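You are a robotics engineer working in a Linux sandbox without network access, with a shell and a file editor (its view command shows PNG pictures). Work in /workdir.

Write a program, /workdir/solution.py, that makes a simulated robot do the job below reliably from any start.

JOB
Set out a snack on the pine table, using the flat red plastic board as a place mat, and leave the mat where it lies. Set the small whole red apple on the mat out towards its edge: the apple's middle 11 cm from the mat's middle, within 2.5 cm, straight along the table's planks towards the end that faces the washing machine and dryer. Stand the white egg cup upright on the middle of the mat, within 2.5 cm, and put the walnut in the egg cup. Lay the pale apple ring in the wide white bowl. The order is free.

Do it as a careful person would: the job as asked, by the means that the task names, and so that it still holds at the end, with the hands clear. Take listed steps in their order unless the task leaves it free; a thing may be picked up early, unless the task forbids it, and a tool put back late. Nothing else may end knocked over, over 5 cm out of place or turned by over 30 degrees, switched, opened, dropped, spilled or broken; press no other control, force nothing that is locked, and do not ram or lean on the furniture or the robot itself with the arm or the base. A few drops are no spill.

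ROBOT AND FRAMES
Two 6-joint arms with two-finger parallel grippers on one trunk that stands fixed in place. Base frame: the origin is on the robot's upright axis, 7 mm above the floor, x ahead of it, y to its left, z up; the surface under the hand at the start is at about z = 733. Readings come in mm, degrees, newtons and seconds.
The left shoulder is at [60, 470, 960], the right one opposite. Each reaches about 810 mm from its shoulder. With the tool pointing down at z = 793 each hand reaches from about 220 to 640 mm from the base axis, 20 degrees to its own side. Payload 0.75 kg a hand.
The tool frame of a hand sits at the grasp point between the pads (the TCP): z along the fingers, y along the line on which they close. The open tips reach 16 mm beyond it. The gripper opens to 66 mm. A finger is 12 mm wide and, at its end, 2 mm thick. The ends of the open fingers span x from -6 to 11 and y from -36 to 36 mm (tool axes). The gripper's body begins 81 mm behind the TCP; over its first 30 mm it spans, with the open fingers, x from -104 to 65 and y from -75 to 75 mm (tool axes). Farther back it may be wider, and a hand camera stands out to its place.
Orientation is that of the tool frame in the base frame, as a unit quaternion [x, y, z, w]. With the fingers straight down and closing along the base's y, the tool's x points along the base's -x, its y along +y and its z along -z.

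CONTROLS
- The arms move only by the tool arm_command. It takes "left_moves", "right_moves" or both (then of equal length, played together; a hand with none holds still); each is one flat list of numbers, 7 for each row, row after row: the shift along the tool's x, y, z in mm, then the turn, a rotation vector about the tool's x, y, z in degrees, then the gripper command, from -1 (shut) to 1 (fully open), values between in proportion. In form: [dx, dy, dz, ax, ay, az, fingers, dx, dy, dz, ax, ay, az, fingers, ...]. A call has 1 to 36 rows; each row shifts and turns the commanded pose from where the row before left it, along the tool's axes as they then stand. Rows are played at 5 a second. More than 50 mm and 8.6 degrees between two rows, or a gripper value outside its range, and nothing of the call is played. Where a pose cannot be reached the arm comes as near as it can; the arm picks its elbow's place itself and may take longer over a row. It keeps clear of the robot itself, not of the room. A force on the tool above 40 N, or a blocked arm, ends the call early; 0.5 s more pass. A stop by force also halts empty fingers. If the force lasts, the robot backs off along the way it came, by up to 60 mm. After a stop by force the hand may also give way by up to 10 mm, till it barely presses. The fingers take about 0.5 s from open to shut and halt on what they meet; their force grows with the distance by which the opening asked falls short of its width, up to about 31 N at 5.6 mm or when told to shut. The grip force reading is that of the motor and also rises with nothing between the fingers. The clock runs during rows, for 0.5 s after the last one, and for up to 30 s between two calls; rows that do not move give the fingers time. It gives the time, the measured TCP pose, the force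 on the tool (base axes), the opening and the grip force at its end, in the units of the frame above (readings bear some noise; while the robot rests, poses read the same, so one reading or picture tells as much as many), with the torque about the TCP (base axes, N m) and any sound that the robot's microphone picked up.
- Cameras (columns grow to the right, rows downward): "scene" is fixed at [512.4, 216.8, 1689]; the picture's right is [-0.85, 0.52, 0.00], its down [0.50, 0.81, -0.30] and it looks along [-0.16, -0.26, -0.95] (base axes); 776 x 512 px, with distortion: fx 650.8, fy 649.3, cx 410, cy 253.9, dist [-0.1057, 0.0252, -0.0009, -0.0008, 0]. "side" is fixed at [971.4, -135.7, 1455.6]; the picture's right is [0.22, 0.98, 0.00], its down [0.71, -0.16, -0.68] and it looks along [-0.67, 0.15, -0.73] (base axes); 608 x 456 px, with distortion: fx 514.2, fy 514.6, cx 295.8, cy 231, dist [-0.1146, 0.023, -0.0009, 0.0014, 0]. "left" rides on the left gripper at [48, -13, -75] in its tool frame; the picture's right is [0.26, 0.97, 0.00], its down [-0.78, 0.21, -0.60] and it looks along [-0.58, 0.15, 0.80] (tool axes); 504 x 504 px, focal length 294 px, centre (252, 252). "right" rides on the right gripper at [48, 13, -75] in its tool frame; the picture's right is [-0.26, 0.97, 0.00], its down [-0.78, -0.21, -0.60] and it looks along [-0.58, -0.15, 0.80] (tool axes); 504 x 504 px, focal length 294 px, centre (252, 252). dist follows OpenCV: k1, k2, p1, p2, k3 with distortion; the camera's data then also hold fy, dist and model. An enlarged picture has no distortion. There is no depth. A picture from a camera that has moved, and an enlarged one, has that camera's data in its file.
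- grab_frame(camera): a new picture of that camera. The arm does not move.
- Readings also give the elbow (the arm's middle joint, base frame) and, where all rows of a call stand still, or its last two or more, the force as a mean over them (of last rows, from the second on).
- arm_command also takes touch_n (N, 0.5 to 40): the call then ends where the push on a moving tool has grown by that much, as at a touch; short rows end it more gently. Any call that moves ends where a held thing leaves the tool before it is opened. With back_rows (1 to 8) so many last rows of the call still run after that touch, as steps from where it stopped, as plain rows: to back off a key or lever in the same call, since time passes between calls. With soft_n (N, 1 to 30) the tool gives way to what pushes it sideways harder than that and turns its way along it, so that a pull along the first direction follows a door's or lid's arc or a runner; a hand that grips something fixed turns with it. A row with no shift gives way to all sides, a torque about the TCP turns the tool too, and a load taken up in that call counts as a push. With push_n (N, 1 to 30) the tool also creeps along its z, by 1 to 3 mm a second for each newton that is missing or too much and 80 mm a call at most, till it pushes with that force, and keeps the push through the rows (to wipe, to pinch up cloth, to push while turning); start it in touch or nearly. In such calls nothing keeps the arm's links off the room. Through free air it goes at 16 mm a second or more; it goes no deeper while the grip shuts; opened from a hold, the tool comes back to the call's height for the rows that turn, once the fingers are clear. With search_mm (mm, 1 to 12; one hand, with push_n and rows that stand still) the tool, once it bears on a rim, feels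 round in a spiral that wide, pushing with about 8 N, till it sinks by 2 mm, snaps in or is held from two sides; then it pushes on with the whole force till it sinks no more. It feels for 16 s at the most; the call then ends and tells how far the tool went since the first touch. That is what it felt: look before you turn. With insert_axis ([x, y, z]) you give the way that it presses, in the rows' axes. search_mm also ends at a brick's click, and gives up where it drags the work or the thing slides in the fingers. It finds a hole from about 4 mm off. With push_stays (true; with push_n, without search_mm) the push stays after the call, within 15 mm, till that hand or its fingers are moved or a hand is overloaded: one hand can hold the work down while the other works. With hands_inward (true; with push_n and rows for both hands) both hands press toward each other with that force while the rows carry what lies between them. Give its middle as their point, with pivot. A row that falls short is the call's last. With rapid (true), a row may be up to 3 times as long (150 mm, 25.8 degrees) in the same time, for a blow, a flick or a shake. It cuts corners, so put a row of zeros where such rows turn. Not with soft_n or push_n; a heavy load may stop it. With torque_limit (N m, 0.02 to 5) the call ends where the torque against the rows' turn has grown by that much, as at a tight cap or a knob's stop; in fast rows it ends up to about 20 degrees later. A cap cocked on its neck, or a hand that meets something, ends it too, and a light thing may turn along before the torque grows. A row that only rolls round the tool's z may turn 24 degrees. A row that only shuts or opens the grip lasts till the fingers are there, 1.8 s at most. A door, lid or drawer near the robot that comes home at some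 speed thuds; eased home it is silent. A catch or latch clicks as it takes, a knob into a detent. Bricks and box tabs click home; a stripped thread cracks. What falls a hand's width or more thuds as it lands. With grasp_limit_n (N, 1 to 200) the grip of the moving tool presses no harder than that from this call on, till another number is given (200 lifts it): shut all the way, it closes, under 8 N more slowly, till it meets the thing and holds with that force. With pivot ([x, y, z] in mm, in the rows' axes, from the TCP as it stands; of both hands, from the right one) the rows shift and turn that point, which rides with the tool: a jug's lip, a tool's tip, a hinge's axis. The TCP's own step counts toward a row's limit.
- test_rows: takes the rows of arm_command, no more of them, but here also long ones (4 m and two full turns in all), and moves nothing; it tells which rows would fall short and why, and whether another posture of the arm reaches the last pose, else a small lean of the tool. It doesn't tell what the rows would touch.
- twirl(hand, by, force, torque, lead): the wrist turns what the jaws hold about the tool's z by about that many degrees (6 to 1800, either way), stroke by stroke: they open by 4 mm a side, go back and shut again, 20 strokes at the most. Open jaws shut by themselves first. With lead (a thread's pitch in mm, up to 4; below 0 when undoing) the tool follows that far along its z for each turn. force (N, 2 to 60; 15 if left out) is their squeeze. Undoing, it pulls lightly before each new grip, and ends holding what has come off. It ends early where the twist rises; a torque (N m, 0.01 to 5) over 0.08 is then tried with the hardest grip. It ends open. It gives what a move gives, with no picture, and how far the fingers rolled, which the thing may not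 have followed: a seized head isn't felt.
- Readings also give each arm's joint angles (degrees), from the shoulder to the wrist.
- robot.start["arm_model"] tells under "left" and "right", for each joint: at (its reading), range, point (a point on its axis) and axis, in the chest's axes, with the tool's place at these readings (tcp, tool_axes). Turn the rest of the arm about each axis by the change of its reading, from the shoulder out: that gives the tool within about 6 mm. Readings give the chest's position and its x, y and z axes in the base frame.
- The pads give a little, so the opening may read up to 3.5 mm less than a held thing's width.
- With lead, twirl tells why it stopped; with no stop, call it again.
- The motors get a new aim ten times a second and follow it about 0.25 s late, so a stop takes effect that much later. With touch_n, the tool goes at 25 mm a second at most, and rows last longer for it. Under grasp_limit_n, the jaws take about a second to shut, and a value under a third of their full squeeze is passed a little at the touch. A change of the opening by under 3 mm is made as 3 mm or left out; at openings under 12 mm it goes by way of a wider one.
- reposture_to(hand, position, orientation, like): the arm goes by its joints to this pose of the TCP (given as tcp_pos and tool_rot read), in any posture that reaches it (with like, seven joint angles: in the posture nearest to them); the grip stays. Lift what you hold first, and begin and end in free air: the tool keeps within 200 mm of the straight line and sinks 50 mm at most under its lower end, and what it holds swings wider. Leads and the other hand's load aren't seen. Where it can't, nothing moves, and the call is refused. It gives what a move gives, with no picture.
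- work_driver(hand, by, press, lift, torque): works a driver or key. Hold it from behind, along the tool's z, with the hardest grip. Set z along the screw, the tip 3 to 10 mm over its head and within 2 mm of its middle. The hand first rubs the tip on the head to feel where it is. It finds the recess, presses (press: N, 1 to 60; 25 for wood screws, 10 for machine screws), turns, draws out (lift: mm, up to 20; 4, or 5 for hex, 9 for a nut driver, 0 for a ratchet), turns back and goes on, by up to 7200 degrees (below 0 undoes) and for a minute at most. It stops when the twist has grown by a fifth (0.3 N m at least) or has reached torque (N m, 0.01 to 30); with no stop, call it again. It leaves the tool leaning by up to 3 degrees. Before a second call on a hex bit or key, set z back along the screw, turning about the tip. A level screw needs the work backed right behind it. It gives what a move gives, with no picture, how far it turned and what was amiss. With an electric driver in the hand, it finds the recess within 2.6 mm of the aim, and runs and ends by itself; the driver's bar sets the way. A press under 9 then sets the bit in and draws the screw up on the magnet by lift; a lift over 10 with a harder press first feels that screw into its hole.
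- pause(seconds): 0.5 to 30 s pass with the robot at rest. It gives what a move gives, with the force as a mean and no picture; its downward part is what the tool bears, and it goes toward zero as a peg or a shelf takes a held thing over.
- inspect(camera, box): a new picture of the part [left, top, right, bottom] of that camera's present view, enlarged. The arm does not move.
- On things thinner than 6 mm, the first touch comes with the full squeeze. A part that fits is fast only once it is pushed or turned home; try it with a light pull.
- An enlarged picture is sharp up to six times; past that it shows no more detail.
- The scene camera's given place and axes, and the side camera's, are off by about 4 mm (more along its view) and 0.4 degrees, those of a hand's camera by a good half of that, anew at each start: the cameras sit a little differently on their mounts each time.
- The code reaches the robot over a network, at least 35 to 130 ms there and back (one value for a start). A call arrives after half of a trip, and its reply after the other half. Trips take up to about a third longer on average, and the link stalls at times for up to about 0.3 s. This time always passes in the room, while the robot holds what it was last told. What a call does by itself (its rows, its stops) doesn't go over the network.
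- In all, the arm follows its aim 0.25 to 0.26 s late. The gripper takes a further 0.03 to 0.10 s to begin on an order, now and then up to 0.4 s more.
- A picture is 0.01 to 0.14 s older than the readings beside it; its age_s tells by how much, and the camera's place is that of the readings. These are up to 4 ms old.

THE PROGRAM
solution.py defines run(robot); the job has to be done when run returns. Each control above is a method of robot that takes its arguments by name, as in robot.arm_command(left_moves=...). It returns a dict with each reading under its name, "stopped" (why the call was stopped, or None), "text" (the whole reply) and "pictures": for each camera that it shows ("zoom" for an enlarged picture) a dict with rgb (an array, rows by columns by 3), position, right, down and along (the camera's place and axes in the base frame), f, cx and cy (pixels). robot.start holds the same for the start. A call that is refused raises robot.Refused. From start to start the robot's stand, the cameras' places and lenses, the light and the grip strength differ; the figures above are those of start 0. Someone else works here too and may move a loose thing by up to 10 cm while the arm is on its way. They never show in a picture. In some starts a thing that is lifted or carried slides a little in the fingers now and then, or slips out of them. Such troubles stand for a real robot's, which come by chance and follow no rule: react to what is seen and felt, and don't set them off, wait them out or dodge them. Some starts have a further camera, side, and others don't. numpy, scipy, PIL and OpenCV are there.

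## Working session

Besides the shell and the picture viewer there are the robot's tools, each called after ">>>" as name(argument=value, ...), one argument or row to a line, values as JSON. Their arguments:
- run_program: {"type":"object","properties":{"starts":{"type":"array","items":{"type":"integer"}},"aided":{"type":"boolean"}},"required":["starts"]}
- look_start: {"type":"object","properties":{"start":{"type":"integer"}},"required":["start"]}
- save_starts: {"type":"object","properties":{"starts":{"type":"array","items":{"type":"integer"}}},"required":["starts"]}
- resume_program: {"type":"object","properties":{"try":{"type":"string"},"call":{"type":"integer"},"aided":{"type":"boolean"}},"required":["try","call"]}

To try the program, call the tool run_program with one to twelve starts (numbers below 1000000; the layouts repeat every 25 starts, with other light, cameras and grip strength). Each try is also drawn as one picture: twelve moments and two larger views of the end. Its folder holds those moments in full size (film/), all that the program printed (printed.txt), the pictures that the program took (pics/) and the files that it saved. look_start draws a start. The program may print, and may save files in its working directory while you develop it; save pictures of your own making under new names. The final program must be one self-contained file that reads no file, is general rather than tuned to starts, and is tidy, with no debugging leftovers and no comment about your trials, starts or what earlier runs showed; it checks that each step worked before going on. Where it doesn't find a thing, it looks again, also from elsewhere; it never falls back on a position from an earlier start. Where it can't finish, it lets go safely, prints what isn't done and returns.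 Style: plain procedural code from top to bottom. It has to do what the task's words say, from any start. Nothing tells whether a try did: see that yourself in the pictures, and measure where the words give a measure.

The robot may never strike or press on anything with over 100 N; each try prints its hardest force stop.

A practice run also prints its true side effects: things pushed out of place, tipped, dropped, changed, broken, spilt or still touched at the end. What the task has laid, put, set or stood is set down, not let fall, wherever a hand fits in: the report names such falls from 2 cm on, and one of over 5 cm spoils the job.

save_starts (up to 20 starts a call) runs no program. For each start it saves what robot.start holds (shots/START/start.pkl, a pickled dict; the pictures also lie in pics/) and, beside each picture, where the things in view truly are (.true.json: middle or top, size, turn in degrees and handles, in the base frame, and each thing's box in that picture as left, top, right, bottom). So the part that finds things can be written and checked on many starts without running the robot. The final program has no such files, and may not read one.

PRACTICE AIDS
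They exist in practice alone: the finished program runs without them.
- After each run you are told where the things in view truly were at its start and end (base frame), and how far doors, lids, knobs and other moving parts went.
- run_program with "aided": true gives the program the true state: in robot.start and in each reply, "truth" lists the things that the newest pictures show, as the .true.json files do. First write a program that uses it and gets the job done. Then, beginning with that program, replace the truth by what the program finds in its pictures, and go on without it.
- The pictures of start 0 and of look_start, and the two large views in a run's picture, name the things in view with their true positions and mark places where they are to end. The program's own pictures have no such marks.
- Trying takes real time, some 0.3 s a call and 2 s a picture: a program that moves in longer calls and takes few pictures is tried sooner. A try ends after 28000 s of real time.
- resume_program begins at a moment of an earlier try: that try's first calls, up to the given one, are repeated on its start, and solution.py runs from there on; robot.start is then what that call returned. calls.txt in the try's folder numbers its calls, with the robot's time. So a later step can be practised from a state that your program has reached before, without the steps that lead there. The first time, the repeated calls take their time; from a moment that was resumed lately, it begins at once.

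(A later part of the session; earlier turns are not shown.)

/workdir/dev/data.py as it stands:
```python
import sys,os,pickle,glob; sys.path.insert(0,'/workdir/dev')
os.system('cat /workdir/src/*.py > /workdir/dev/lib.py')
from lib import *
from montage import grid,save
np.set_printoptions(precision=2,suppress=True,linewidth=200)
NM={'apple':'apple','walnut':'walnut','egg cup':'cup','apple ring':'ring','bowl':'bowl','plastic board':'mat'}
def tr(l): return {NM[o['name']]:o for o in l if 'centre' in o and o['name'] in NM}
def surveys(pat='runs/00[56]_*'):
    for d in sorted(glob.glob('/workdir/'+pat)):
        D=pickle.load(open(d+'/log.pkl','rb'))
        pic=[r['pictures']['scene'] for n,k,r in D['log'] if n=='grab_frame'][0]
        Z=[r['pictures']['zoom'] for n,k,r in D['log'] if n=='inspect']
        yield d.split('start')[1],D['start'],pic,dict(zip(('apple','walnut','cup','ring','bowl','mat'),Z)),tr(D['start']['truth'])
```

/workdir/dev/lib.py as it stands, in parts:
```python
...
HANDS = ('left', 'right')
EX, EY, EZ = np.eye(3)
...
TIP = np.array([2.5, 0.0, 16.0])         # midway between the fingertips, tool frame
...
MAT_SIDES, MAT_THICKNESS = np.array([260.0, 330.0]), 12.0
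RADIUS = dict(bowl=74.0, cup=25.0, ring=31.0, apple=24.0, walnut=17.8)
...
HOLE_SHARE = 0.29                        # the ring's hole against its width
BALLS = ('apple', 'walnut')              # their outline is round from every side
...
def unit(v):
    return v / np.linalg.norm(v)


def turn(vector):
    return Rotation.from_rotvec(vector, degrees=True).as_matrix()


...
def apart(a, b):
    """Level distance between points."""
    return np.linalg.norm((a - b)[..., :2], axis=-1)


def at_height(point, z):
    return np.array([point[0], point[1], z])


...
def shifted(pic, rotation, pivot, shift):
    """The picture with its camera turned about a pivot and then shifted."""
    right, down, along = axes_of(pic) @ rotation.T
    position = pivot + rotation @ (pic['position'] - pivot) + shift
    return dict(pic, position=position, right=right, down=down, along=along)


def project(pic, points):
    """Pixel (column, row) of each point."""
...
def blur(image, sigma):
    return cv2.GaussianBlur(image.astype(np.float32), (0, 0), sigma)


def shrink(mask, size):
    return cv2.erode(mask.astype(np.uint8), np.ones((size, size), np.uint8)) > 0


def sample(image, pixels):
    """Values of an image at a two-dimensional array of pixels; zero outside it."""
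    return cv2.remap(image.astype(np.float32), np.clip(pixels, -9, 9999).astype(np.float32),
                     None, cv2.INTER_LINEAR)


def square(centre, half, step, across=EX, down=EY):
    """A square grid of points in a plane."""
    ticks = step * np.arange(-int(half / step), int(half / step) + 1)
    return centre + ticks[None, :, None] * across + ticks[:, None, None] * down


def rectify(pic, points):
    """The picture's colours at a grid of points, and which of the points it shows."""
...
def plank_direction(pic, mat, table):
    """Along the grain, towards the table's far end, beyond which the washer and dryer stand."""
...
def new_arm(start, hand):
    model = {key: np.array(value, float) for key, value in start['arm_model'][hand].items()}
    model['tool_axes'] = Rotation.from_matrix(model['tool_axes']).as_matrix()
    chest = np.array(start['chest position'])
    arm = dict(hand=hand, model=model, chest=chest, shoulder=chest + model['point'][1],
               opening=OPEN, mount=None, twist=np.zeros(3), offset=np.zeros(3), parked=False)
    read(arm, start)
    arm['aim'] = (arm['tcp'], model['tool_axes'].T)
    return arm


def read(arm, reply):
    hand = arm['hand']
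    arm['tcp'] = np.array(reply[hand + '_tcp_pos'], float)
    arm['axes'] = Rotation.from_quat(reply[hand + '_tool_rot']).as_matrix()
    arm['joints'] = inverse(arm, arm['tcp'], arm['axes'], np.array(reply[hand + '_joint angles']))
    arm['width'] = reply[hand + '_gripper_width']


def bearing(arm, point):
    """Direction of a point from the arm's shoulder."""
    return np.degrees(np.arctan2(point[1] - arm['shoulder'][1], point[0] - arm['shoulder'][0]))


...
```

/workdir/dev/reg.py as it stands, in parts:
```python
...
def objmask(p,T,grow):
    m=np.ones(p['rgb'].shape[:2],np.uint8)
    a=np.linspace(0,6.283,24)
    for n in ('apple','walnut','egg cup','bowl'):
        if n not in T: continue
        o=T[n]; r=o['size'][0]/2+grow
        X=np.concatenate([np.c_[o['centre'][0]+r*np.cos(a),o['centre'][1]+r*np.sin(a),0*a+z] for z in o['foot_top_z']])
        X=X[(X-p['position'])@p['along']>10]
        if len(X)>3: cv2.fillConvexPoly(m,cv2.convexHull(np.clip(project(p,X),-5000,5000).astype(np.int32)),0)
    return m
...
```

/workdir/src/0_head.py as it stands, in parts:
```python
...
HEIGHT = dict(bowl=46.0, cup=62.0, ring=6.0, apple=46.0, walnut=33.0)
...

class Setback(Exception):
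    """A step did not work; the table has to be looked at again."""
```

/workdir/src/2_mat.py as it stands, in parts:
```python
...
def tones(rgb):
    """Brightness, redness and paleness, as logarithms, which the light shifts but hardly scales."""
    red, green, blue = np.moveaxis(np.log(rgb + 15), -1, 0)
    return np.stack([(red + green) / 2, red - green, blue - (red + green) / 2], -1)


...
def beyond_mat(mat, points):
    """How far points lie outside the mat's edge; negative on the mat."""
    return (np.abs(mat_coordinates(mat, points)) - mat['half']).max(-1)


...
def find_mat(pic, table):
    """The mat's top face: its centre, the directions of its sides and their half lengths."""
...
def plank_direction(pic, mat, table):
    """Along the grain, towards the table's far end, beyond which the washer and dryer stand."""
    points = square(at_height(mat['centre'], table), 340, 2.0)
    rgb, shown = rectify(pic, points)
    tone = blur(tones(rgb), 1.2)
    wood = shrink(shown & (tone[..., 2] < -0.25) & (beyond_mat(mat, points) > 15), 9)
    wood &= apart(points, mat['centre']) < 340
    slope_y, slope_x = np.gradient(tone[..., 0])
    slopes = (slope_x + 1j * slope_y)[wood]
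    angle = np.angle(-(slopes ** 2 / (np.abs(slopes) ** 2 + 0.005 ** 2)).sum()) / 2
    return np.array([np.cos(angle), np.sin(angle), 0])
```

View /workdir/dev/v.png

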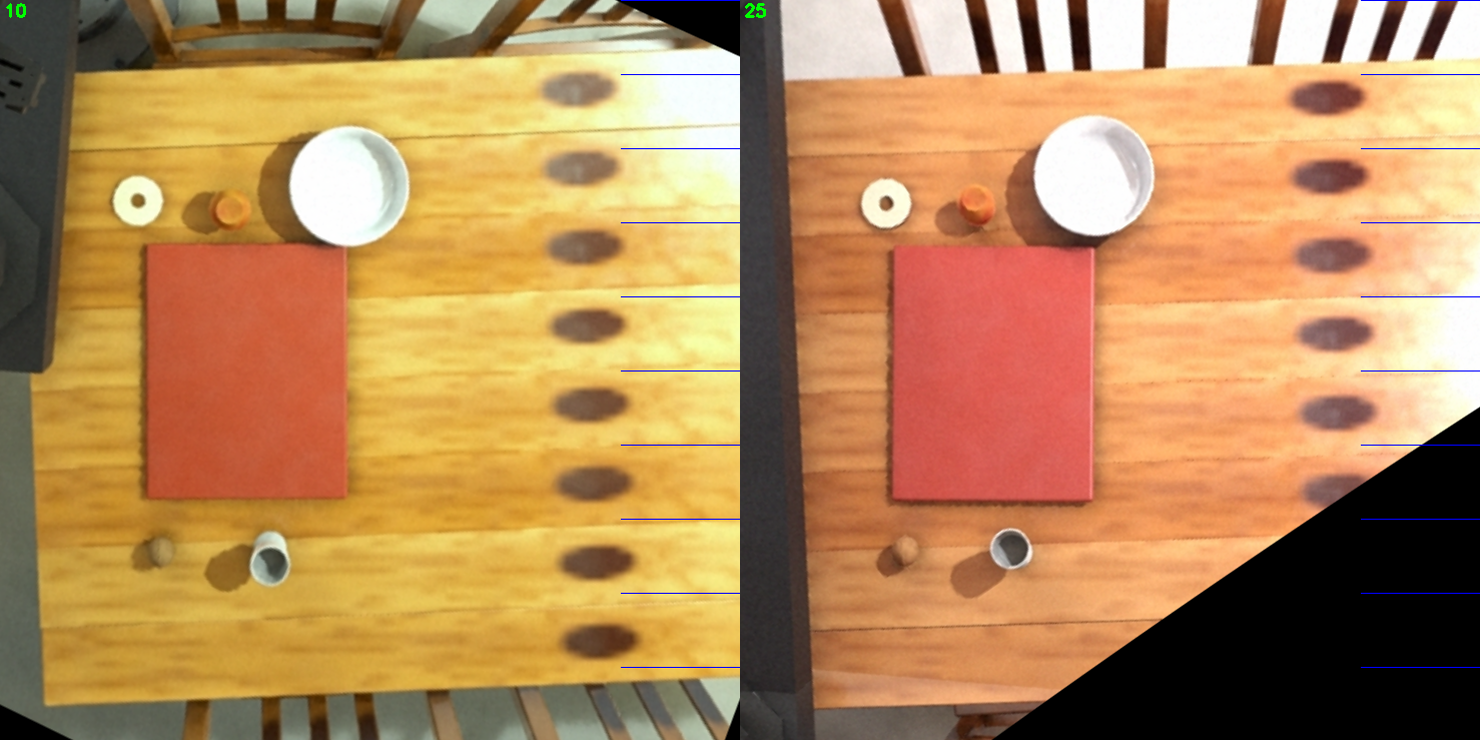

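```bash
cd /workdir; python3 - <<'E'
s=open('/workdir/src/2_mat.py').read()
i=s.index("    tone = blur(tones(rgb), 1.2)")
s=s[:i]+'''    tone = tones(rgb)
    wood = shrink(shown & (blur(tone[..., 2], 1) < -0.25) & (beyond_mat(mat, points) > 15), 11)
    wood &= apart(points, mat['centre']) < 340
    grain = np.clip(tone[..., 0] - blur(tone[..., 0], 3), -0.03, 0.03)[wood]
    grain, spots = grain - grain.mean(), points[wood] - mat['centre']
    directions = [turn(angle * EZ) @ EX for angle in np.arange(-89.5, 90)]
    streaks = [np.sum(np.bincount((spots @ np.cross(EZ, d) / 4 + 90).astype(int), grain) ** 2)
               for d in directions]
    return directions[int(np.argmax(streaks))]


'''
open('/workdir/src/2_mat.py','w').write(s)
E
cat > src/2_outline.py <<'E'
# ---------------------------------------------------------------- round outlines

def edge_field(rgb, shown, sigma):
    """Edge directions as doubled angles (complex), of length near one on any distinct edge."""
    tone = blur(tones(rgb) * [1, 2.5, 1.2], sigma)
    slopes = np.gradient(tone, axis=1) + 1j * np.gradient(tone, axis=0)
    inside = shrink(shown, 2 * int(2 * sigma) + 1)
    energy = ((np.abs(slopes) ** 2).sum(-1) * inside).astype(np.float32)
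    noise = np.percentile(energy[inside], 40) if inside.any() else 1.0
    strongest = cv2.dilate(energy, np.ones((2 * int(1.2 * sigma + 0.5) + 1,) * 2, np.uint8))
    return (slopes ** 2).sum(-1) * inside / (strongest + 4 * noise + (0.015 / sigma) ** 2), inside


def circle_score(field, inside, radius):
    """For every pixel, how well a circle round it follows the edges: 1 at best."""
    ticks = np.arange(-int(radius) - 1, int(radius) + 2)
    spokes = ticks[None, :] + 1j * ticks[:, None]
    band = np.maximum(0, 1 - np.abs(np.abs(spokes) - radius))
    band /= band.sum()
    angles = 2 * np.angle(spokes)
    parts = [cv2.filter2D(image.astype(np.float32), -1, kernel, borderType=cv2.BORDER_CONSTANT)
             for image, kernel in ((field.real, band * np.cos(angles)),
                                   (field.imag, band * np.sin(angles)), (inside, band))]
    return (parts[0] + parts[1]) / (0.3 + 0.7 * np.maximum(parts[2], 0.5))


def fit_outline(pic, kind, guess, radii, slack, step=0.6):
    """The best round outline within `slack` of a guess.

    A ball is fitted across the line of sight through its centre, a rim in its level plane.
    """
    across, down = EX, EY
    if kind in BALLS:
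        sight = unit(guess - pic['position'])
        across = unit(np.cross(pic['down'], sight))
        down = np.cross(sight, across)
    points = square(guess, max(radii) + slack + 8, step, across, down)
    rgb, shown = rectify(pic, points)
    field, inside = edge_field(rgb, shown, 2.0 if kind in BALLS else 1.2)
    near = np.linalg.norm(points - guess, axis=-1) <= slack
    circles = dict(cup=((1, 0.5), (0.89, 0.5)), ring=((1, 0.6), (HOLE_SHARE, 0.4)))
    scores = np.array([near * sum(weight * circle_score(field, inside, share * radius / step)
                                  for share, weight in circles.get(kind, ((1, 1),)))
                       for radius in radii])
    size, row, column = np.unravel_index(scores.argmax(), scores.shape)
    centre, radius = points[row, column], radii[size]
    distance = np.linalg.norm(points - centre, axis=-1) / radius
    body = shown & (distance > 0.4) & (distance < 0.9)
    tone = np.median(tones(rgb[body]), 0) if body.any() else np.zeros(3)
    return dict(kind=kind, centre=centre, radius=radius, score=scores.max(), tone=tone)


E
python3 - <<'E'
import sys; sys.path.insert(0,'/workdir/dev')
from data import *
import time
for n,s,pic,Z,T in surveys():
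    z=T['mat']['foot_top_z'][0]; m=find_mat(pic,z); off=at_height(m['centre']-T['mat']['centre'],0)
    pts=square(at_height(m['centre'],z),340,4); rgb,sh=rectify(pic,pts); b=beyond_mat(m,pts)
    wood=np.median(tones(rgb[sh&(b>15)&(b<110)&(pts[...,0]>230)]),0)
    o=f'{n:>2} '
    for k in('apple','walnut','cup','ring','bowl'):
        c=np.array(T[k]['centre'])+off
        if k not in BALLS: c[2]=T[k]['foot_top_z'][1]
        rr=RADIUS[k]*np.arange(.86,1.16,.025)
        f0=fit_outline(pic,k,c,rr,12,.8 if k in BALLS else 1.2)
        f=fit_outline(Z[k],k,c,rr,12) if k!='bowl' else f0
        d=f['centre']-c; t=f0['tone']-wood
        o+=f"|{k[0]} {f0['score']:.2f} {f['score']:.2f} d{np.linalg.norm(d):.1f} D{2*f['radius']-T[k]['size'][0]:+.1f} t{t[0]:+.2f}{t[1]:+.2f}{t[2]:+.2f}"
    print(o.replace('0.','.'))
E
```

```text
 1 |a .48 .56 d4.8 D-1.9 t-.10+.15-.07|w .51 .57 d3.8 D-6.6 t-.08-.09+.18|c .63 .71 d1.8 D+.5 t-.53-.39+.70|r .81 .75 d4.8 D+.2 t+.39-.37+.59|b .84 .84 d4.8 D-.5 t+.40-.42+.79
10 |a .55 .80 d1.9 D-.7 t-.06+.14-.15|w .54 .64 d.8 D-3.0 t-.24-.05+.31|c .67 .74 d1.3 D-.7 t-.37-.28+.81|r .79 .79 d2.5 D+.2 t+.27-.25+.74|b .89 .89 d2.7 D+3.2 t+.27-.25+.90
11 |a .60 .76 d3.1 D-1.1 t-.14+.15-.16|w .50 .53 d.8 D-3.9 t-.23-.04+.23|c .70 .79 d1.7 D+.5 t-.57-.32+.68|r .83 .72 d1.3 D+.2 t+.31-.31+.55|b .79 .79 d2.4 D-.5 t+.30-.36+.75
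12 |a .52 .75 d1.9 D-.9 t-.02+.11-.11|w .64 .60 d2.5 D-4.8 t-.10-.13+.25|c .60 .71 d4.0 D-.7 t-.16-.40+.90|r .78 .72 d.6 D-1.4 t+.37-.37+.75|b .85 .85 d1.2 D-.5 t+.38-.41+.97
13 |a .53 .69 d3.2 D-1.5 t-.11+.06-.02|w .68 .64 d1.2 D-3.9 t-.18-.14+.24|c .66 .78 d1.3 D-.7 t-.36-.38+.74|r .80 .79 d3.2 D-1.4 t+.38-.37+.62|b .84 .84 d1.7 D-.5 t+.28-.41+.81
14 |a .45 .75 d3.6 D-1.3 t-.09+.11-.20|w .51 .60 d2.7 D-3.9 t-.25-.02+.29|c .64 .77 d2.5 D-.7 t-.36-.32+.88|r .83 .80 d2.5 D-1.4 t+.32-.31+.74|b .87 .87 d1.7 D-.5 t+.32-.34+.97
29 |a .57 .78 d.6 D-2.1 t-.12+.17-.05|w .40 .52 d3.2 D-2.2 t-.22-.06+.16|c .65 .79 d3.5 D-.7 t-.60-.32+.66|r .81 .80 d2.2 D-1.4 t+.40-.31+.55|b .89 .89 d1.7 D-.5 t+.36-.36+.75
 3 |a .69 .82 d2.4 D-1.3 t-.10+.19-.29|w .41 .49 d3.1 D-6.6 t-.24-.06+.09|c .65 .77 d.6 D-.7 t-.29-.33+.71|r .84 .76 d1.7 D+.2 t+.23-.33+.61|b .78 .78 d1.7 D+3.2 t+.29-.34+.76
 5 |a .67 .81 d2.5 D-1.1 t-.01+.16-.13|w .54 .63 d1.3 D-5.7 t-.06-.01+.20|c .63 .73 d.6 D-.7 t-.20-.27+.75|r .81 .77 d.6 D+.2 t+.30-.30+.73|b .84 .84 d.0 D+3.2 t+.31-.29+.85
 6 |a .65 .77 d2.7 D-.7 t-.17+.12-.29|w .45 .55 d1.9 D-3.9 t-.38-.09+.07|c .69 .77 d2.5 D-.7 t-.41-.40+.61|r .86 .81 d2.5 D+.2 t+.24-.37+.47|b .83 .83 d1.7 D-.5 t+.16-.41+.66
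 7 |a .39 .62 d.6 D-1.1 t-.13+.09-.10|w .46 .59 d2.2 D-3.0 t-.31-.13+.18|c .65 .75 d3.0 D-.7 t-.47-.38+.71|r .81 .79 d1.2 D+.2 t+.25-.39+.60|b .85 .85 d.0 D+3.2 t+.25-.42+.80
 8 |a .66 .82 d1.2 D-.9 t-.07+.15-.28|w .41 .52 d4.2 D-6.6 t-.12-.08+.04|c .66 .78 d1.3 D-.7 t-.45-.34+.72|r .81 .73 d3.0 D-1.4 t+.33-.33+.58|b .82 .82 d3.4 D+3.2 t+.24-.37+.80
25 |a .59 .79 d4.4 D-.7 t-.10+.22-.23|w .48 .50 d6.5 D-8.4 t-.12-.04+.06|c .64 .69 d3.0 D-.7 t-.61-.31+.51|r .83 .75 d4.8 D+.2 t+.29-.37+.48|b .79 .79 d3.6 D+3.2 t+.29-.38+.60
34 |a .49 .73 d2.4 D-.7 t-.09+.12+.01|w .51 .59 d2.5 D-3.9 t-.18-.13+.21|c .65 .73 d3.5 D+.5 t-.36-.41+.78|r .84 .78 d1.2 D+.2 t+.40-.37+.64|b .84 .84 d1.7 D+3.2 t+.32-.43+.85
39 |a .60 .76 d6.0 D-1.3 t-.21+.19-.33|w .45 .55 d4.2 D-6.6 t-.25-.08+.11|c .72 .78 d3.0 D-.7 t-.68-.34+.74|r .81 .81 d4.6 D+.2 t+.22-.34+.63|b .90 .90 d3.6 D+3.2 t+.23-.38+.83
```

```bash
cd /workdir; python3 - <<'E'
s=open('/workdir/src/2_outline.py').read()
i=s.index("def circle_score")
s=s[:i]+'''def outline_score(field, inside, kind, radius, oval=0j):
    """For every pixel, how well a thing's outline round it follows the edges: 1 at best.

    `oval` stretches the circle; its angle is twice that of the long axis.
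    """
    ticks = np.arange(-int(1.1 * radius) - 1, int(1.1 * radius) + 2)
    spokes = ticks[None, :] + 1j * ticks[:, None]
    facing = np.exp(2j * np.angle(spokes))
    stretch = 1 + (facing * np.conj(oval)).real
    circles = dict(cup=((1, 0.5), (0.89, 0.5)), ring=((1, 0.6), (HOLE_SHARE, 0.4)))
    band = 0
    for share, weight in circles.get(kind, ((1, 1),)):
        line = np.maximum(0, 1 - np.abs(np.abs(spokes) - share * radius * stretch))
        band = band + weight * line / line.sum()
    parts = [cv2.filter2D(image.astype(np.float32), -1, kernel, borderType=cv2.BORDER_CONSTANT)
             for image, kernel in ((field.real, band * facing.real),
                                   (field.imag, band * facing.imag), (inside, band))]
    return (parts[0] + parts[1]) / (0.3 + 0.7 * np.maximum(parts[2], 0.5))


def fit_outline(pic, kind, guess, radii, slack, step=0.6):
    """The best outline of a thing within `slack` of a guess.

    A ball is fitted across the line of sight through its centre, a rim in its level plane.
    """
    across, down = EX, EY
    if kind in BALLS:
        sight = unit(guess - pic['position'])
        across = unit(np.cross(pic['down'], sight))
        down = np.cross(sight, across)
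    points = square(guess, max(radii) + slack + 8, step, across, down)
    rgb, shown = rectify(pic, points)
    field, inside = edge_field(rgb, shown, 2.0 if kind in BALLS else 1.2)
    near = np.linalg.norm(points - guess, axis=-1) <= slack
    ovals = [0j] + list(0.075 * np.exp(2j * np.pi * np.arange(6) / 6)) * (kind == 'walnut')
    best = dict(kind=kind, score=-1.0)
    for radius in radii:
        for oval in ovals:
            scores = np.where(near, outline_score(field, inside, kind, radius / step, oval), -0.9)
            if scores.max() > best['score']:
                long_axis = np.sqrt(oval).real * across + np.sqrt(oval).imag * down
                best.update(score=scores.max(), centre=points.reshape(-1, 3)[scores.argmax()],
                            radius=radius, long_axis=long_axis)
    distance = np.linalg.norm(points - best['centre'], axis=-1) / best['radius']
    body = shown & (distance > 0.4) & (distance < 0.9)
    tone = tones(rgb[body]) if body.any() else np.zeros((1, 3))
    best['tone'] = np.median(tone, 0)
    best['shading'] = np.median(np.abs(tone[:, 0] - best['tone'][0]))
    return best


def colour_misfit(kind, tone):
    """How far a tone, taken against the wood's, lies outside what a thing may show."""
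    low, high = np.array(TONES[kind]).T
    return (np.maximum(low - tone, 0) + np.maximum(tone - high, 0)) @ [1.0, 3.0, 2.0]


def likely_radii(kind, count):
    spread = 0.14 if kind == 'apple' else 0.09
    return RADIUS[kind] * np.linspace(1 - spread, 1 + spread, count)


def candidates(pic, kind, world, allowed, count):
    """The most promising places for a thing in a picture of the table, the best first."""
    step = 1.5
    level = world['table'] + HEIGHT[kind] * (0.5 if kind in BALLS else 1)
    points = square(at_height(world['mat']['centre'], level), 450, step)
    rgb, shown = rectify(pic, points)
    field, inside = edge_field(rgb, shown, 1.1)
    scores = np.max([outline_score(field, inside, kind, radius / step)
                     for radius in likely_radii(kind, 9 if kind == 'bowl' else 5)], 0)
    distance = np.linalg.norm(square(np.zeros(3), RADIUS[kind], step), axis=-1) / RADIUS[kind]
    body = ((distance > 0.4) & (distance < 0.85)).astype(np.float32)
    tone = cv2.filter2D(tones(rgb), -1, body / body.sum()) - wood_tone(pic, world)
    scores = np.where(shown & allowed(points), scores - colour_misfit(kind, tone), -9)
    found = []
    while len(found) < count and scores.max() > 0.12:
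        found.append((points.reshape(-1, 3)[scores.argmax()], scores.max()))
        scores[apart(points, found[-1][0]) < 0.8 * RADIUS[kind]] = -9
    return found


def wood_tone(pic, world):
    """The tone of the table round the mat."""
    points = square(at_height(world['mat']['centre'], world['table']), 300, 5.0)
    rgb, shown = rectify(pic, points)
    outside = beyond_mat(world['mat'], points)
    wood = shown & (outside > 15) & (outside < 120) & (rgb[..., 0] > 1.25 * rgb[..., 2] + 10)
    return np.median(tones(rgb[wood]), 0) if wood.any() else np.zeros(3)


'''
open('/workdir/src/2_outline.py','w').write(s)
s=open('/workdir/src/0_head.py').read()
s=s.replace('''

class Setback''','''
# Ranges of brightness, redness and paleness against the pine (see `tones`).
TONES = dict(bowl=((-0.2, 1.0), (-0.7, -0.1), (0.3, 1.6)),
             cup=((-1.0, 0.7), (-0.7, 0.05), (0.0, 1.6)),
             ring=((-0.3, 1.0), (-0.7, -0.1), (0.2, 1.4)),
             apple=((-0.7, 0.3), (0.03, 0.6), (-0.7, 0.15)),
             walnut=((-1.0, 0.3), (-0.25, 0.08), (-0.1, 0.5)))


class Setback''')
open('/workdir/src/0_head.py','w').write(s)
E
python3 - <<'E'
import sys; sys.path.insert(0,'/workdir/dev')
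from data import *
import time
for n,s,pic,Z,T in surveys():
    z=T['mat']['foot_top_z'][0]; m=find_mat(pic,z); off=at_height(m['centre']-T['mat']['centre'],0)
    W=dict(table=z,mat=m); d=plank_direction(pic,m,z)
    o=f"{n:>2} {np.degrees(np.arctan2(d[1],d[0]))-90-T['mat']['yaw']:.1f}"; t=time.time()
    for k in('apple','walnut','cup','ring','bowl'):
        c=np.array(T[k]['centre'])+off
        C=candidates(pic,k,W,lambda p:p[...,0]>200,3 if k=='walnut' else 2)
        o+=f'|{k[0]} '
        for p,sc in C:
            o+=f"{sc:.2f}@{apart(p,c):.0f}"
            if k=='walnut':
                kk=min(Z,key=lambda q:apart(p,np.array(T[q]['centre'])))
                if apart(p,np.array(T[kk]['centre']))<85:
                    f=fit_outline(Z[kk],k,p,likely_radii(k,6),6); o+=f"({f['score']:.2f},{f['shading']:.3f},r{f['radius']:.0f})"
            o+=' '
    print(o.replace('0.','.'),round(time.time()-t,1))
E
```

```text
 1 -1.5|a .47@4 .33@38 |w .54@5(.56,.087,r16) .45@778 .43@465(.42,.028,r16) |c .63@2 .47@663 |r .79@4 .53@477 |b .89@5 .33@243  2.3
10 -2.5|a .60@3 .49@464 |w .58@1(.63,.129,r17) .58@546 .54@537 |c .69@4 .47@540 |r .82@3 .36@490 |b .87@3 .38@304  2.1
11 -2.5|a .59@0 .37@38 |w .55@3(.64,.132,r18) .48@460(.51,.026,r16) .46@26(.48,.062,r17) |c .69@2 .51@668 |r .81@2 .52@485 |b .92@2 .37@382  2.4
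12 -1.5|a .56@3 .35@591 |w .61@2(.61,.069,r17) .59@534 .54@532 |c .62@5 .50@392 |r .75@1 .35@499 |b .88@2 .18@686  2.0
13 -2.5|a .54@3 .41@462 |w .68@2(.70,.122,r18) .50@556 .47@445(.49,.034,r17) |c .69@1 .52@400 |r .80@3 .34@492 |b .88@2 .37@256  2.2
14 -2.5|a .51@4 .42@462 |w .49@2(.62,.156,r17) .47@443(.57,.027,r16) .44@534 |c .64@4 .46@538 |r .80@3 .47@508 |b .82@2 .34@291  2.2
29 -2.5|a .59@1 .44@467 |w .52@550 .43@5(.51,.136,r18) .42@535 |c .66@2 .45@412 |r .77@3 .37@490 |b .84@2 .35@375  2.1
 3 -2.5|a .69@2 .49@462 |w .42@3(.47,.077,r17) .40@554 .40@542 |c .68@2 .41@384 |r .83@1 .32@504 |b .88@1 .25@696  2.1
 5 -2.5|a .72@1 .53@465 |w .60@549 .58@2(.63,.095,r18) .55@537 |c .65@3 .50@397 |r .78@0 .31@487 |b .87@0 .24@231  2.1
 6 -2.5|a .63@3 .39@465 |w .47@538 .46@2(.57,.195,r17) .45@562 |c .69@3 .50@378 |r .83@2 .42@506 |b .92@2 .33@316  2.1
 7 -2.5|a .45@467 .42@2 |w .48@4(.58,.176,r18) .46@450(.54,.028,r17) .42@21(.46,.070,r17) |c .66@2 .42@210 |r .80@2 .41@495 |b .88@1 .29@324  2.4
 8 -2.5|a .65@2 .38@466 |w .44@4(.54,.107,r16) .42@645 .40@23(.50,.056,r17) |c .69@3 .45@473 |r .77@3 .38@486 |b .89@4 .35@212  2.2
25 -1.5|a .55@4 .49@473 |w .55@22(.57,.047,r17) .47@5(.50,.110,r16) .42@430(.41,.052,r17) |c .66@2 .48@672 |r .81@4 .46@475 |b .89@4 .36@250  2.4
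34 -2.5|a .54@3 .43@466 |w .55@1(.63,.163,r17) .53@535 .47@444(.54,.027,r17) |c .66@5 .48@399 |r .82@2 .44@508 |b .84@1 .38@299  2.2
39 -1.5|a .62@6 .48@473 |w .47@556 .46@28(.49,.065,r17) .45@460(.56,.028,r17) |c .73@1 .53@382 |r .83@4 .37@485 |b .90@4 .35@457  2.3
```

```bash
cd /workdir; python3 - <<'E'
import sys; sys.path.insert(0,'/workdir/dev')
from data import *
R={True:[],False:[]}
for n,s,pic,Z,T in surveys():
    z=T['mat']['foot_top_z'][0]; m=find_mat(pic,z); off=at_height(m['centre']-T['mat']['centre'],0)
    W=dict(table=z,mat=m); k='walnut'; c=np.array(T[k]['centre'])+off
    for p,sc in candidates(pic,k,W,lambda p:(p[...,0]>200)&(apart(p,m['centre'])<380),7):
        kk=min(Z,key=lambda q:apart(p,np.array(T[q]['centre'])))
        if apart(p,np.array(T[kk]['centre']))>85 or (kk!=k and apart(p,np.array(T[kk]['centre'])+off)<RADIUS[kk]): continue
        f=fit_outline(Z[kk],k,p,likely_radii(k,6),5)
        pts=square(f['centre'],24,.6); rgb,_=rectify(Z[kk],pts); L=blur(tones(rgb),1.5); d=apart(pts,f['centre'])/f['radius']
        v=np.sort(L[d<.85][:,0]); h=len(v)*2//5; shorth=(v[h:]-v[:-h]).min()
        g=np.hypot(*np.gradient(L[...,0]))[d<.85]/.6
        dome=np.median(L[d<.5][:,0])-np.median(L[(d>.65)&(d<.9)][:,0])
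        rel=np.median(L[d<.85],0)-np.percentile(L[d>1.15],[75,50,50],axis=0).diagonal()
        R[bool(apart(f['centre'],c)<8)].append([f['score'],shorth,np.percentile(g,35)*10,np.median(g)*10,dome,*rel,np.percentile(v,80)-np.percentile(L[d>1.15][:,0],75)])
print('score shorth g35 g50 dome rel(3) hi')
for k in R:
    A=np.array(R[k]); print(k,len(A)); print(np.percentile(A,[0,10,50,90,100],axis=0))
print(np.array([r for r in R[False] if r[0]>.42]))
E
```

```text
score shorth g35 g50 dome rel(3) hi
True 15
[[ 0.47  0.06  0.13  0.18  0.09 -0.15 -0.21  0.07  0.01]
 [ 0.5   0.06  0.14  0.21  0.12 -0.12 -0.19  0.09  0.02]
 [ 0.58  0.08  0.18  0.27  0.14 -0.03 -0.12  0.21  0.08]
 [ 0.63  0.12  0.21  0.31  0.16  0.14 -0.08  0.31  0.19]
 [ 0.69  0.23  0.25  0.34  0.16  0.17 -0.06  0.34  0.23]]
False 51
[[ 0.17  0.01  0.02  0.03 -0.08 -0.58 -0.06 -0.18 -0.53]
 [ 0.25  0.03  0.04  0.05 -0.05 -0.53  0.   -0.07 -0.47]
 [ 0.4   0.05  0.08  0.1  -0.01 -0.41  0.04 -0.01 -0.35]
 [ 0.47  0.07  0.13  0.16  0.07 -0.31  0.08  0.05 -0.27]
 [ 0.57  0.08  0.15  0.19  0.08  0.02  0.12  0.13  0.08]]
[[ 0.47  0.06  0.12  0.15 -0.06 -0.5   0.06 -0.02 -0.46]
 [ 0.45  0.07  0.1   0.13  0.   -0.48  0.08 -0.01 -0.44]
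 [ 0.47  0.07  0.12  0.18 -0.05 -0.46  0.04  0.04 -0.4 ]
 [ 0.47  0.04  0.09  0.14 -0.02 -0.49  0.06 -0.06 -0.47]
 [ 0.46  0.08  0.12  0.15 -0.01 -0.44  0.07 -0.04 -0.38]
 [ 0.47  0.07  0.13  0.16 -0.03 -0.53  0.11 -0.   -0.47]
 [ 0.46  0.08  0.13  0.16 -0.02 -0.58  0.08  0.04 -0.52]
 [ 0.5   0.06  0.13  0.17 -0.07 -0.53  0.06 -0.01 -0.48]
 [ 0.57  0.05  0.09  0.13 -0.01 -0.53  0.12 -0.01 -0.49]
 [ 0.47  0.05  0.11  0.14 -0.04 -0.53  0.11 -0.1  -0.49]
 [ 0.49  0.07  0.1   0.13 -0.01 -0.49  0.04  0.13 -0.44]]
```

```bash
cd /workdir; cat > src/5_eye.py <<'E'
# ---------------------------------------------------------------- where the hand truly is

def finger_section(width, side, z):
    """The corners of a finger's cross-section at z, tool frame; the fingers are wedges."""
    back = min(TIP[2] - z, 56)
    return [[TIP[0] + sign * (4.75 + 0.36 * back), side * (width / 2 + out), z]
            for sign in (-1, 1) for out in (0, 3 + 0.4 * back)]


def measure_mount(arm, pic):
    """The hand camera's shift on its mount (tool frame), from the outline of the fingertips."""
    brightness = blur(np.log(pic['rgb'][..., 0] + 15.0), 1.2)
    slopes = np.dstack(np.gradient(brightness)[::-1])
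    edges = [([12.5, 13.05, -9], [7.0, 3.5, 14.8]), ([5.3, 0, 16], [-0.4, 0, 16]),
             ([-2.7, 0.1, 14.8], [-11.3, 2.5, -9])]
    points, normals = [], []
    for side in (-1, 1):
        for ends in edges:
            line = (np.linspace(*ends, 10) + arm['width'] / 2 * EY) * [1, side, 1]
            line = arm['tcp'] + line @ arm['axes'].T
            course = unit(project(pic, line[-1]) - project(pic, line[0]))
            points += list(line)
            normals += [side * np.array([-course[1], course[0]])] * len(line)
    mount = np.zeros(3)
    for reach, step in ((9, 0.75), (1.5, 0.15)):
        ticks = np.arange(-reach, reach + 0.01, step)
        trials = mount + np.stack(np.meshgrid(ticks, ticks, ticks), -1).reshape(-1, 3)
        pixels = project(pic, np.array(points) - (trials @ arm['axes'].T)[:, None])
        scores = np.tanh((sample(slopes, pixels) * normals).sum(-1) / 0.3).mean(1)
        mount = trials[scores.argmax()]
    return mount if scores.max() > 0.3 else None


def hand_picture(arm, pic):
    """A hand camera's picture with its mount corrected and its fingers masked."""
    if arm['mount'] is None:
        arm['mount'] = measure_mount(arm, pic)
    if arm['mount'] is not None:
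        pic = dict(pic, position=pic['position'] + arm['axes'] @ arm['mount'])
    fingers = [np.concatenate([finger_section(arm['width'], side, z) for z in (16, -40, -62)])
               for side in (-1, 1)]
    return without(pic, [arm['tcp'] + finger @ arm['axes'].T for finger in fingers])


def without(pic, solids):
    """The picture with the convex solids, given by their corners, masked out."""
    clear = np.array(pic.get('clear', np.ones(pic['rgb'].shape[:2])), np.uint8)
    for corners in solids:
        corners = corners[(corners - pic['position']) @ pic['along'] > 5]
        if len(corners) > 2:
            hull = cv2.convexHull(np.round(project(pic, corners)).astype(np.int32))
            cv2.fillConvexPoly(clear, hull, 0)
    return dict(pic, clear=shrink(clear, 3))


def drum(thing, margin):
    """Corners of an upright cylinder round a thing."""
    angles = np.linspace(0, 2 * np.pi, 16, endpoint=False)
    hoop = (thing['radius'] + margin) * np.c_[np.cos(angles), np.sin(angles), 0 * angles]
    return np.concatenate([at_height(thing['centre'], thing[z]) + hoop for z in ('foot', 'top')])


def texture(rgb, mask, sigma):
    """The pattern of about that scale, at an even contrast."""
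    def smooth(image, width):
        return blur(image * mask[..., None], width) / (blur(mask, width)[..., None] + 1e-4)

    tone = tones(rgb)[..., :2]
    pattern = smooth(tone, sigma) - smooth(tone, 3 * sigma)
    return pattern / np.sqrt(smooth(pattern ** 2, 5 * sigma) + 0.012 ** 2) * mask[..., None]


def match_table(pic, world, pivot, error, spread):
    """Refine a hand's error (shift, turn) till its picture of the table fits the scene picture.

    `spread` is the error's expected range. Gives the error and the pictures' correlation.
    """
    things = [thing for thing in world['things'].values() if thing['kind'] != 'ring']
    reference = without(world['picture'], [drum(thing, 3) for thing in things])
    rise = pic['position'][2] - world['table']
    ahead = unit(at_height(pic['along'], 0))
    centre = at_height(pic['position'], world['table']) + ahead * (110 + 0.2 * rise)
    half, expected, likeness = 140 + 0.3 * rise, error, 0.0
    for cells, sigma, rounds in ((30, 1.6, 6), (55, 1.4, 5), (100, 1.2, 5)):
        step = half / cells
        points = square(centre, half, step)
        points[..., 2] += MAT_THICKNESS * (beyond_mat(world['mat'], points) < 2)
        if 'ring' in world['things']:
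            ring = world['things']['ring']
            points[apart(points, ring['centre']) < ring['radius'] + 2, 2] = ring['top']
        wanted, known = rectify(reference, points)
        known &= shrink(wanted[..., 0] > 1.05 * wanted[..., 2] + 10, 3)
        known &= (apart(points, centre) < half) & (beyond_mat(world['mat'], points) < 215)
        for _ in range(rounds):
            view = shifted(pic, turn(error[3:]), pivot, error[:3])
            seen, shown = rectify(without(view, [drum(thing, 2 * step) for thing in things]), points)
            mask = known & shrink(shown & (seen[..., 2] < 240), 3)
            inner = shrink(mask, 3)
            if inner.sum() < 150:
                return expected, 0.0
            old, new = texture(wanted, mask, sigma), texture(seen, mask, sigma)
            rays = (points[inner] - view['position'])[:, None]
            by_y, by_x = [slope[inner] / step for slope in np.gradient((old + new) / 2, axis=(0, 1))]
            by_z = -(by_x * rays[..., 0] + by_y * rays[..., 1]) / rays[..., 2]
            by_shift = np.stack([by_x, by_y, by_z], -1)
            by_turn = np.radians(np.cross((points[inner] - pivot - error[:3])[:, None], by_shift))
            jacobian = np.concatenate([by_shift, by_turn], -1).reshape(-1, 6)
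            old, new = old[inner].ravel(), new[inner].ravel()
            weighted = jacobian.T / (1 + ((new - old) / 0.7) ** 2) / 150
            error = error + 1.3 * np.linalg.solve(
                weighted @ jacobian + np.diag(spread ** -2.0),
                weighted @ (new - old) + (expected - error) / spread ** 2)
            likeness = old @ new / (np.linalg.norm(old) * np.linalg.norm(new) + 1e-9)
    return error, likeness


def calibrate(arm, pic, world):
    """Update how far the hand truly lies from its readings; tells whether that worked."""
    waist = turn(bearing(arm, arm['tcp']) * EZ)
    known = np.r_[arm['offset'], waist @ arm['twist']]
    error, likeness = known, 0.0
    if arm['calibrated']:
        error, likeness = match_table(pic, world, arm['tcp'], known, np.repeat([3.0, 1.0], 3))
    if likeness < 0.55:
        nudges = [np.zeros(3)] + [3 * sign * axis for axis in (EX, EY, EZ) for sign in (-1, 1)]
        for nudge in nudges:
            error, likeness = match_table(pic, world, arm['tcp'], known + np.r_[0, 0, 0, nudge],
                                          np.repeat([12.0, 4.0], 3))
            if likeness >= 0.55:
                break
    if likeness < 0.55 or np.linalg.norm(error[:3]) > 35 or np.linalg.norm(error[3:]) > 12:
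        return False
    arm.update(offset=error[:3], twist=waist.T @ error[3:], calibrated=True)
    return True


def hand_twist(arm, point):
    """The turn from the hand's read axes to its true ones, with the hand at that point."""
    return turn(turn(bearing(arm, point) * EZ) @ arm['twist'])


def as_read(arm, position, axes):
    """The readings at which the hand truly has this pose."""
    return position - arm['offset'], hand_twist(arm, position).T @ axes


def true_pose(arm):
    return arm['tcp'] + arm['offset'], hand_twist(arm, arm['tcp']) @ arm['axes']


E
sed -i 's/mount=None, twist=np.zeros(3), offset=np.zeros(3), parked=False)/parked=False, calibrated=False, mount=None, twist=np.zeros(3),\n               offset=np.zeros(3))/' src/4_arm.py
python3 - <<'E'
import sys; sys.path.insert(0,'/workdir/dev')
from data import *
import lib,time
L=[];mt=lib.match_table
def m2(*a):
    r=mt(*a); L.append(round(float(r[1]),2)); return r
lib.match_table=m2
for n,s,pic,Z,T in surveys():
    z=T['mat']['foot_top_z'][0]
    W=dict(table=740.,mat=find_mat(pic,740),picture=pic,things={})
    for h in HANDS:
        a=new_arm(s,h); t=time.time(); L.clear()
        p=hand_picture(a,s['pictures'][h]); ok=calibrate(a,p,W)
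        print(n,h[0],a['mount'],ok,L,'tableerr %.1f'%(740-a['offset'][2]-z),a['offset'].round(1),a['twist'].round(1),round(time.time()-t,1))
E
```

```text
1 l [-1.2   1.35  1.95] True [0.72] tableerr -4.9 [-3.7 10.4 -3.1] [-1.6  1.4 -0.1] 0.3
1 r [-2.4   0.75  5.1 ] True [0.59] tableerr -2.9 [ 3.2  1.4 -5.1] [0.1 1.5 2.6] 0.2
10 l [1.5 0.9 1.5] True [0.83] tableerr -2.4 [-7.2  2.3 -0.6] [ 2.6  0.4 -2.4] 0.2
10 r [-0.75  2.55  3.6 ] False [0.0, 0.0, 0.0, 0.0, 0.0, 0.0, 0.0] tableerr -3.0 [0. 0. 0.] [0. 0. 0.] 0.1
11 l [ 3.3   1.05 -0.  ] True [0.85] tableerr -1.6 [-6.9 -0.9  2.6] [-0.3 -2.4  2.1] 0.3
11 r [ 2.25  3.75 -0.15] True [0.67] tableerr -0.8 [-4.   4.9  1.8] [-1.9 -0.4 -2.9] 0.2
12 l [-0.3 -0.6 -0.6] True [0.77] tableerr 0.9 [ 2.1 -0.7  0.1] [ 0.7 -2.6  0.6] 0.3
12 r [-1.8  0.3  2.7] False [0.0, 0.0, 0.0, 0.0, 0.0, 0.0, 0.0] tableerr 1.0 [0. 0. 0.] [0. 0. 0.] 0.1
13 l [-2.85  0.6   0.9 ] True [0.76] tableerr -0.3 [ 1.5  0.8 -6.7] [-3.3  1.5 -0.3] 0.3
13 r [-0.3   1.35 -0.15] False [0.0, 0.0, 0.0, 0.0, 0.0, 0.0, 0.0] tableerr -7.0 [0. 0. 0.] [0. 0. 0.] 0.1
14 l [ 0.6   2.4  -1.05] True [0.79] tableerr -1.2 [ 1.1  8.7 -3.8] [2.  0.4 4.6] 0.2
14 r [1.65 1.05 0.15] True [0.71] tableerr -1.2 [-0.5  8.9 -3.8] [-0.8 -2.5 -0.4] 0.2
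29 l [-1.8  0.9  5.4] True [0.79] tableerr 6.1 [ 2.5  8.4 -0.1] [ 2.3  0.5 -1.9] 0.2
29 r [ 4.2   1.2  -2.85] False [0.0, 0.0, 0.0, 0.0, 0.0, 0.0, 0.0] tableerr 6.0 [0. 0. 0.] [0. 0. 0.] 0.1
3 l [-2.4   0.15  0.9 ] True [0.79] tableerr -0.3 [ 4.7 -8.1 -0.7] [ 0.3 -2.3 -2.7] 0.2
3 r [-2.55  0.6   1.95] True [0.71] tableerr -1.8 [ 4.2 -8.7  0.8] [0.3 1.6 2.1] 0.2
5 l [ 2.85  0.9  -4.05] True [0.77] tableerr -1.4 [-3.6 -7.9  0.4] [-1.3  1.2 -3. ] 0.3
5 r [ 1.2   0.75 -2.25] False [0.0, 0.0, 0.0, 0.0, 0.0, 0.0, 0.0] tableerr -1.0 [0. 0. 0.] [0. 0. 0.] 0.2
6 l [0.9  0.3  2.25] True [0.85] tableerr -3.5 [-0.3 -6.  -2.5] [-0.4 -0.5 -0.4] 0.2
6 r [0.45 0.15 1.2 ] True [0.82] tableerr -3.4 [ 5.  -8.3 -2.6] [-2.8  2.2 -1.7] 0.3
7 l [-0.3  -1.95 -0.3 ] True [0.81] tableerr 1.7 [-0.4  2.3  2.3] [-0.2  1.4 -0.8] 0.2
7 r [-0.3  -1.05  0.15] True [0.67] tableerr -0.3 [-2.   4.7  4.3] [ 0.2 -0.9 -1.1] 0.3
8 l [-4.65  2.1   6.45] True [0.8] tableerr 0.8 [-1.5 -5.3  2.2] [-1.9  0.3  1.6] 0.3
8 r [-0.   -2.25 -2.4 ] True [0.7] tableerr 0.1 [1.8 3.  2.9] [-2.4 -1.6  0. ] 0.3
25 l [0.75 0.9  2.25] True [0.76] tableerr 4.0 [-0.2  4.7  3. ] [ 3.6 -1.  -2. ] 0.2
25 r [ 0.9   1.05 -3.75] True [0.73] tableerr -0.2 [2.6 8.  7.2] [ 0.3 -0.5  3.1] 0.2
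34 l [-0.45  2.55  1.05] True [0.78] tableerr 0.6 [8.4 1.3 3.4] [-2.5  2.7 -1.2] 0.3
34 r [0.6  0.9  2.25] False [0.0, 0.0, 0.0, 0.0, 0.0, 0.0, 0.0] tableerr 4.0 [0. 0. 0.] [0. 0. 0.] 0.1
39 l [0.3  3.3  1.65] True [0.84] tableerr -2.2 [-7.7  0.7 -2.8] [ 1.2 -0.5  4.9] 0.3
39 r [-2.25  1.2  -1.05] True [0.68] tableerr -3.2 [ 0.2 -0.7 -1.8] [-1.4 -1.8  0.1] 0.2
```

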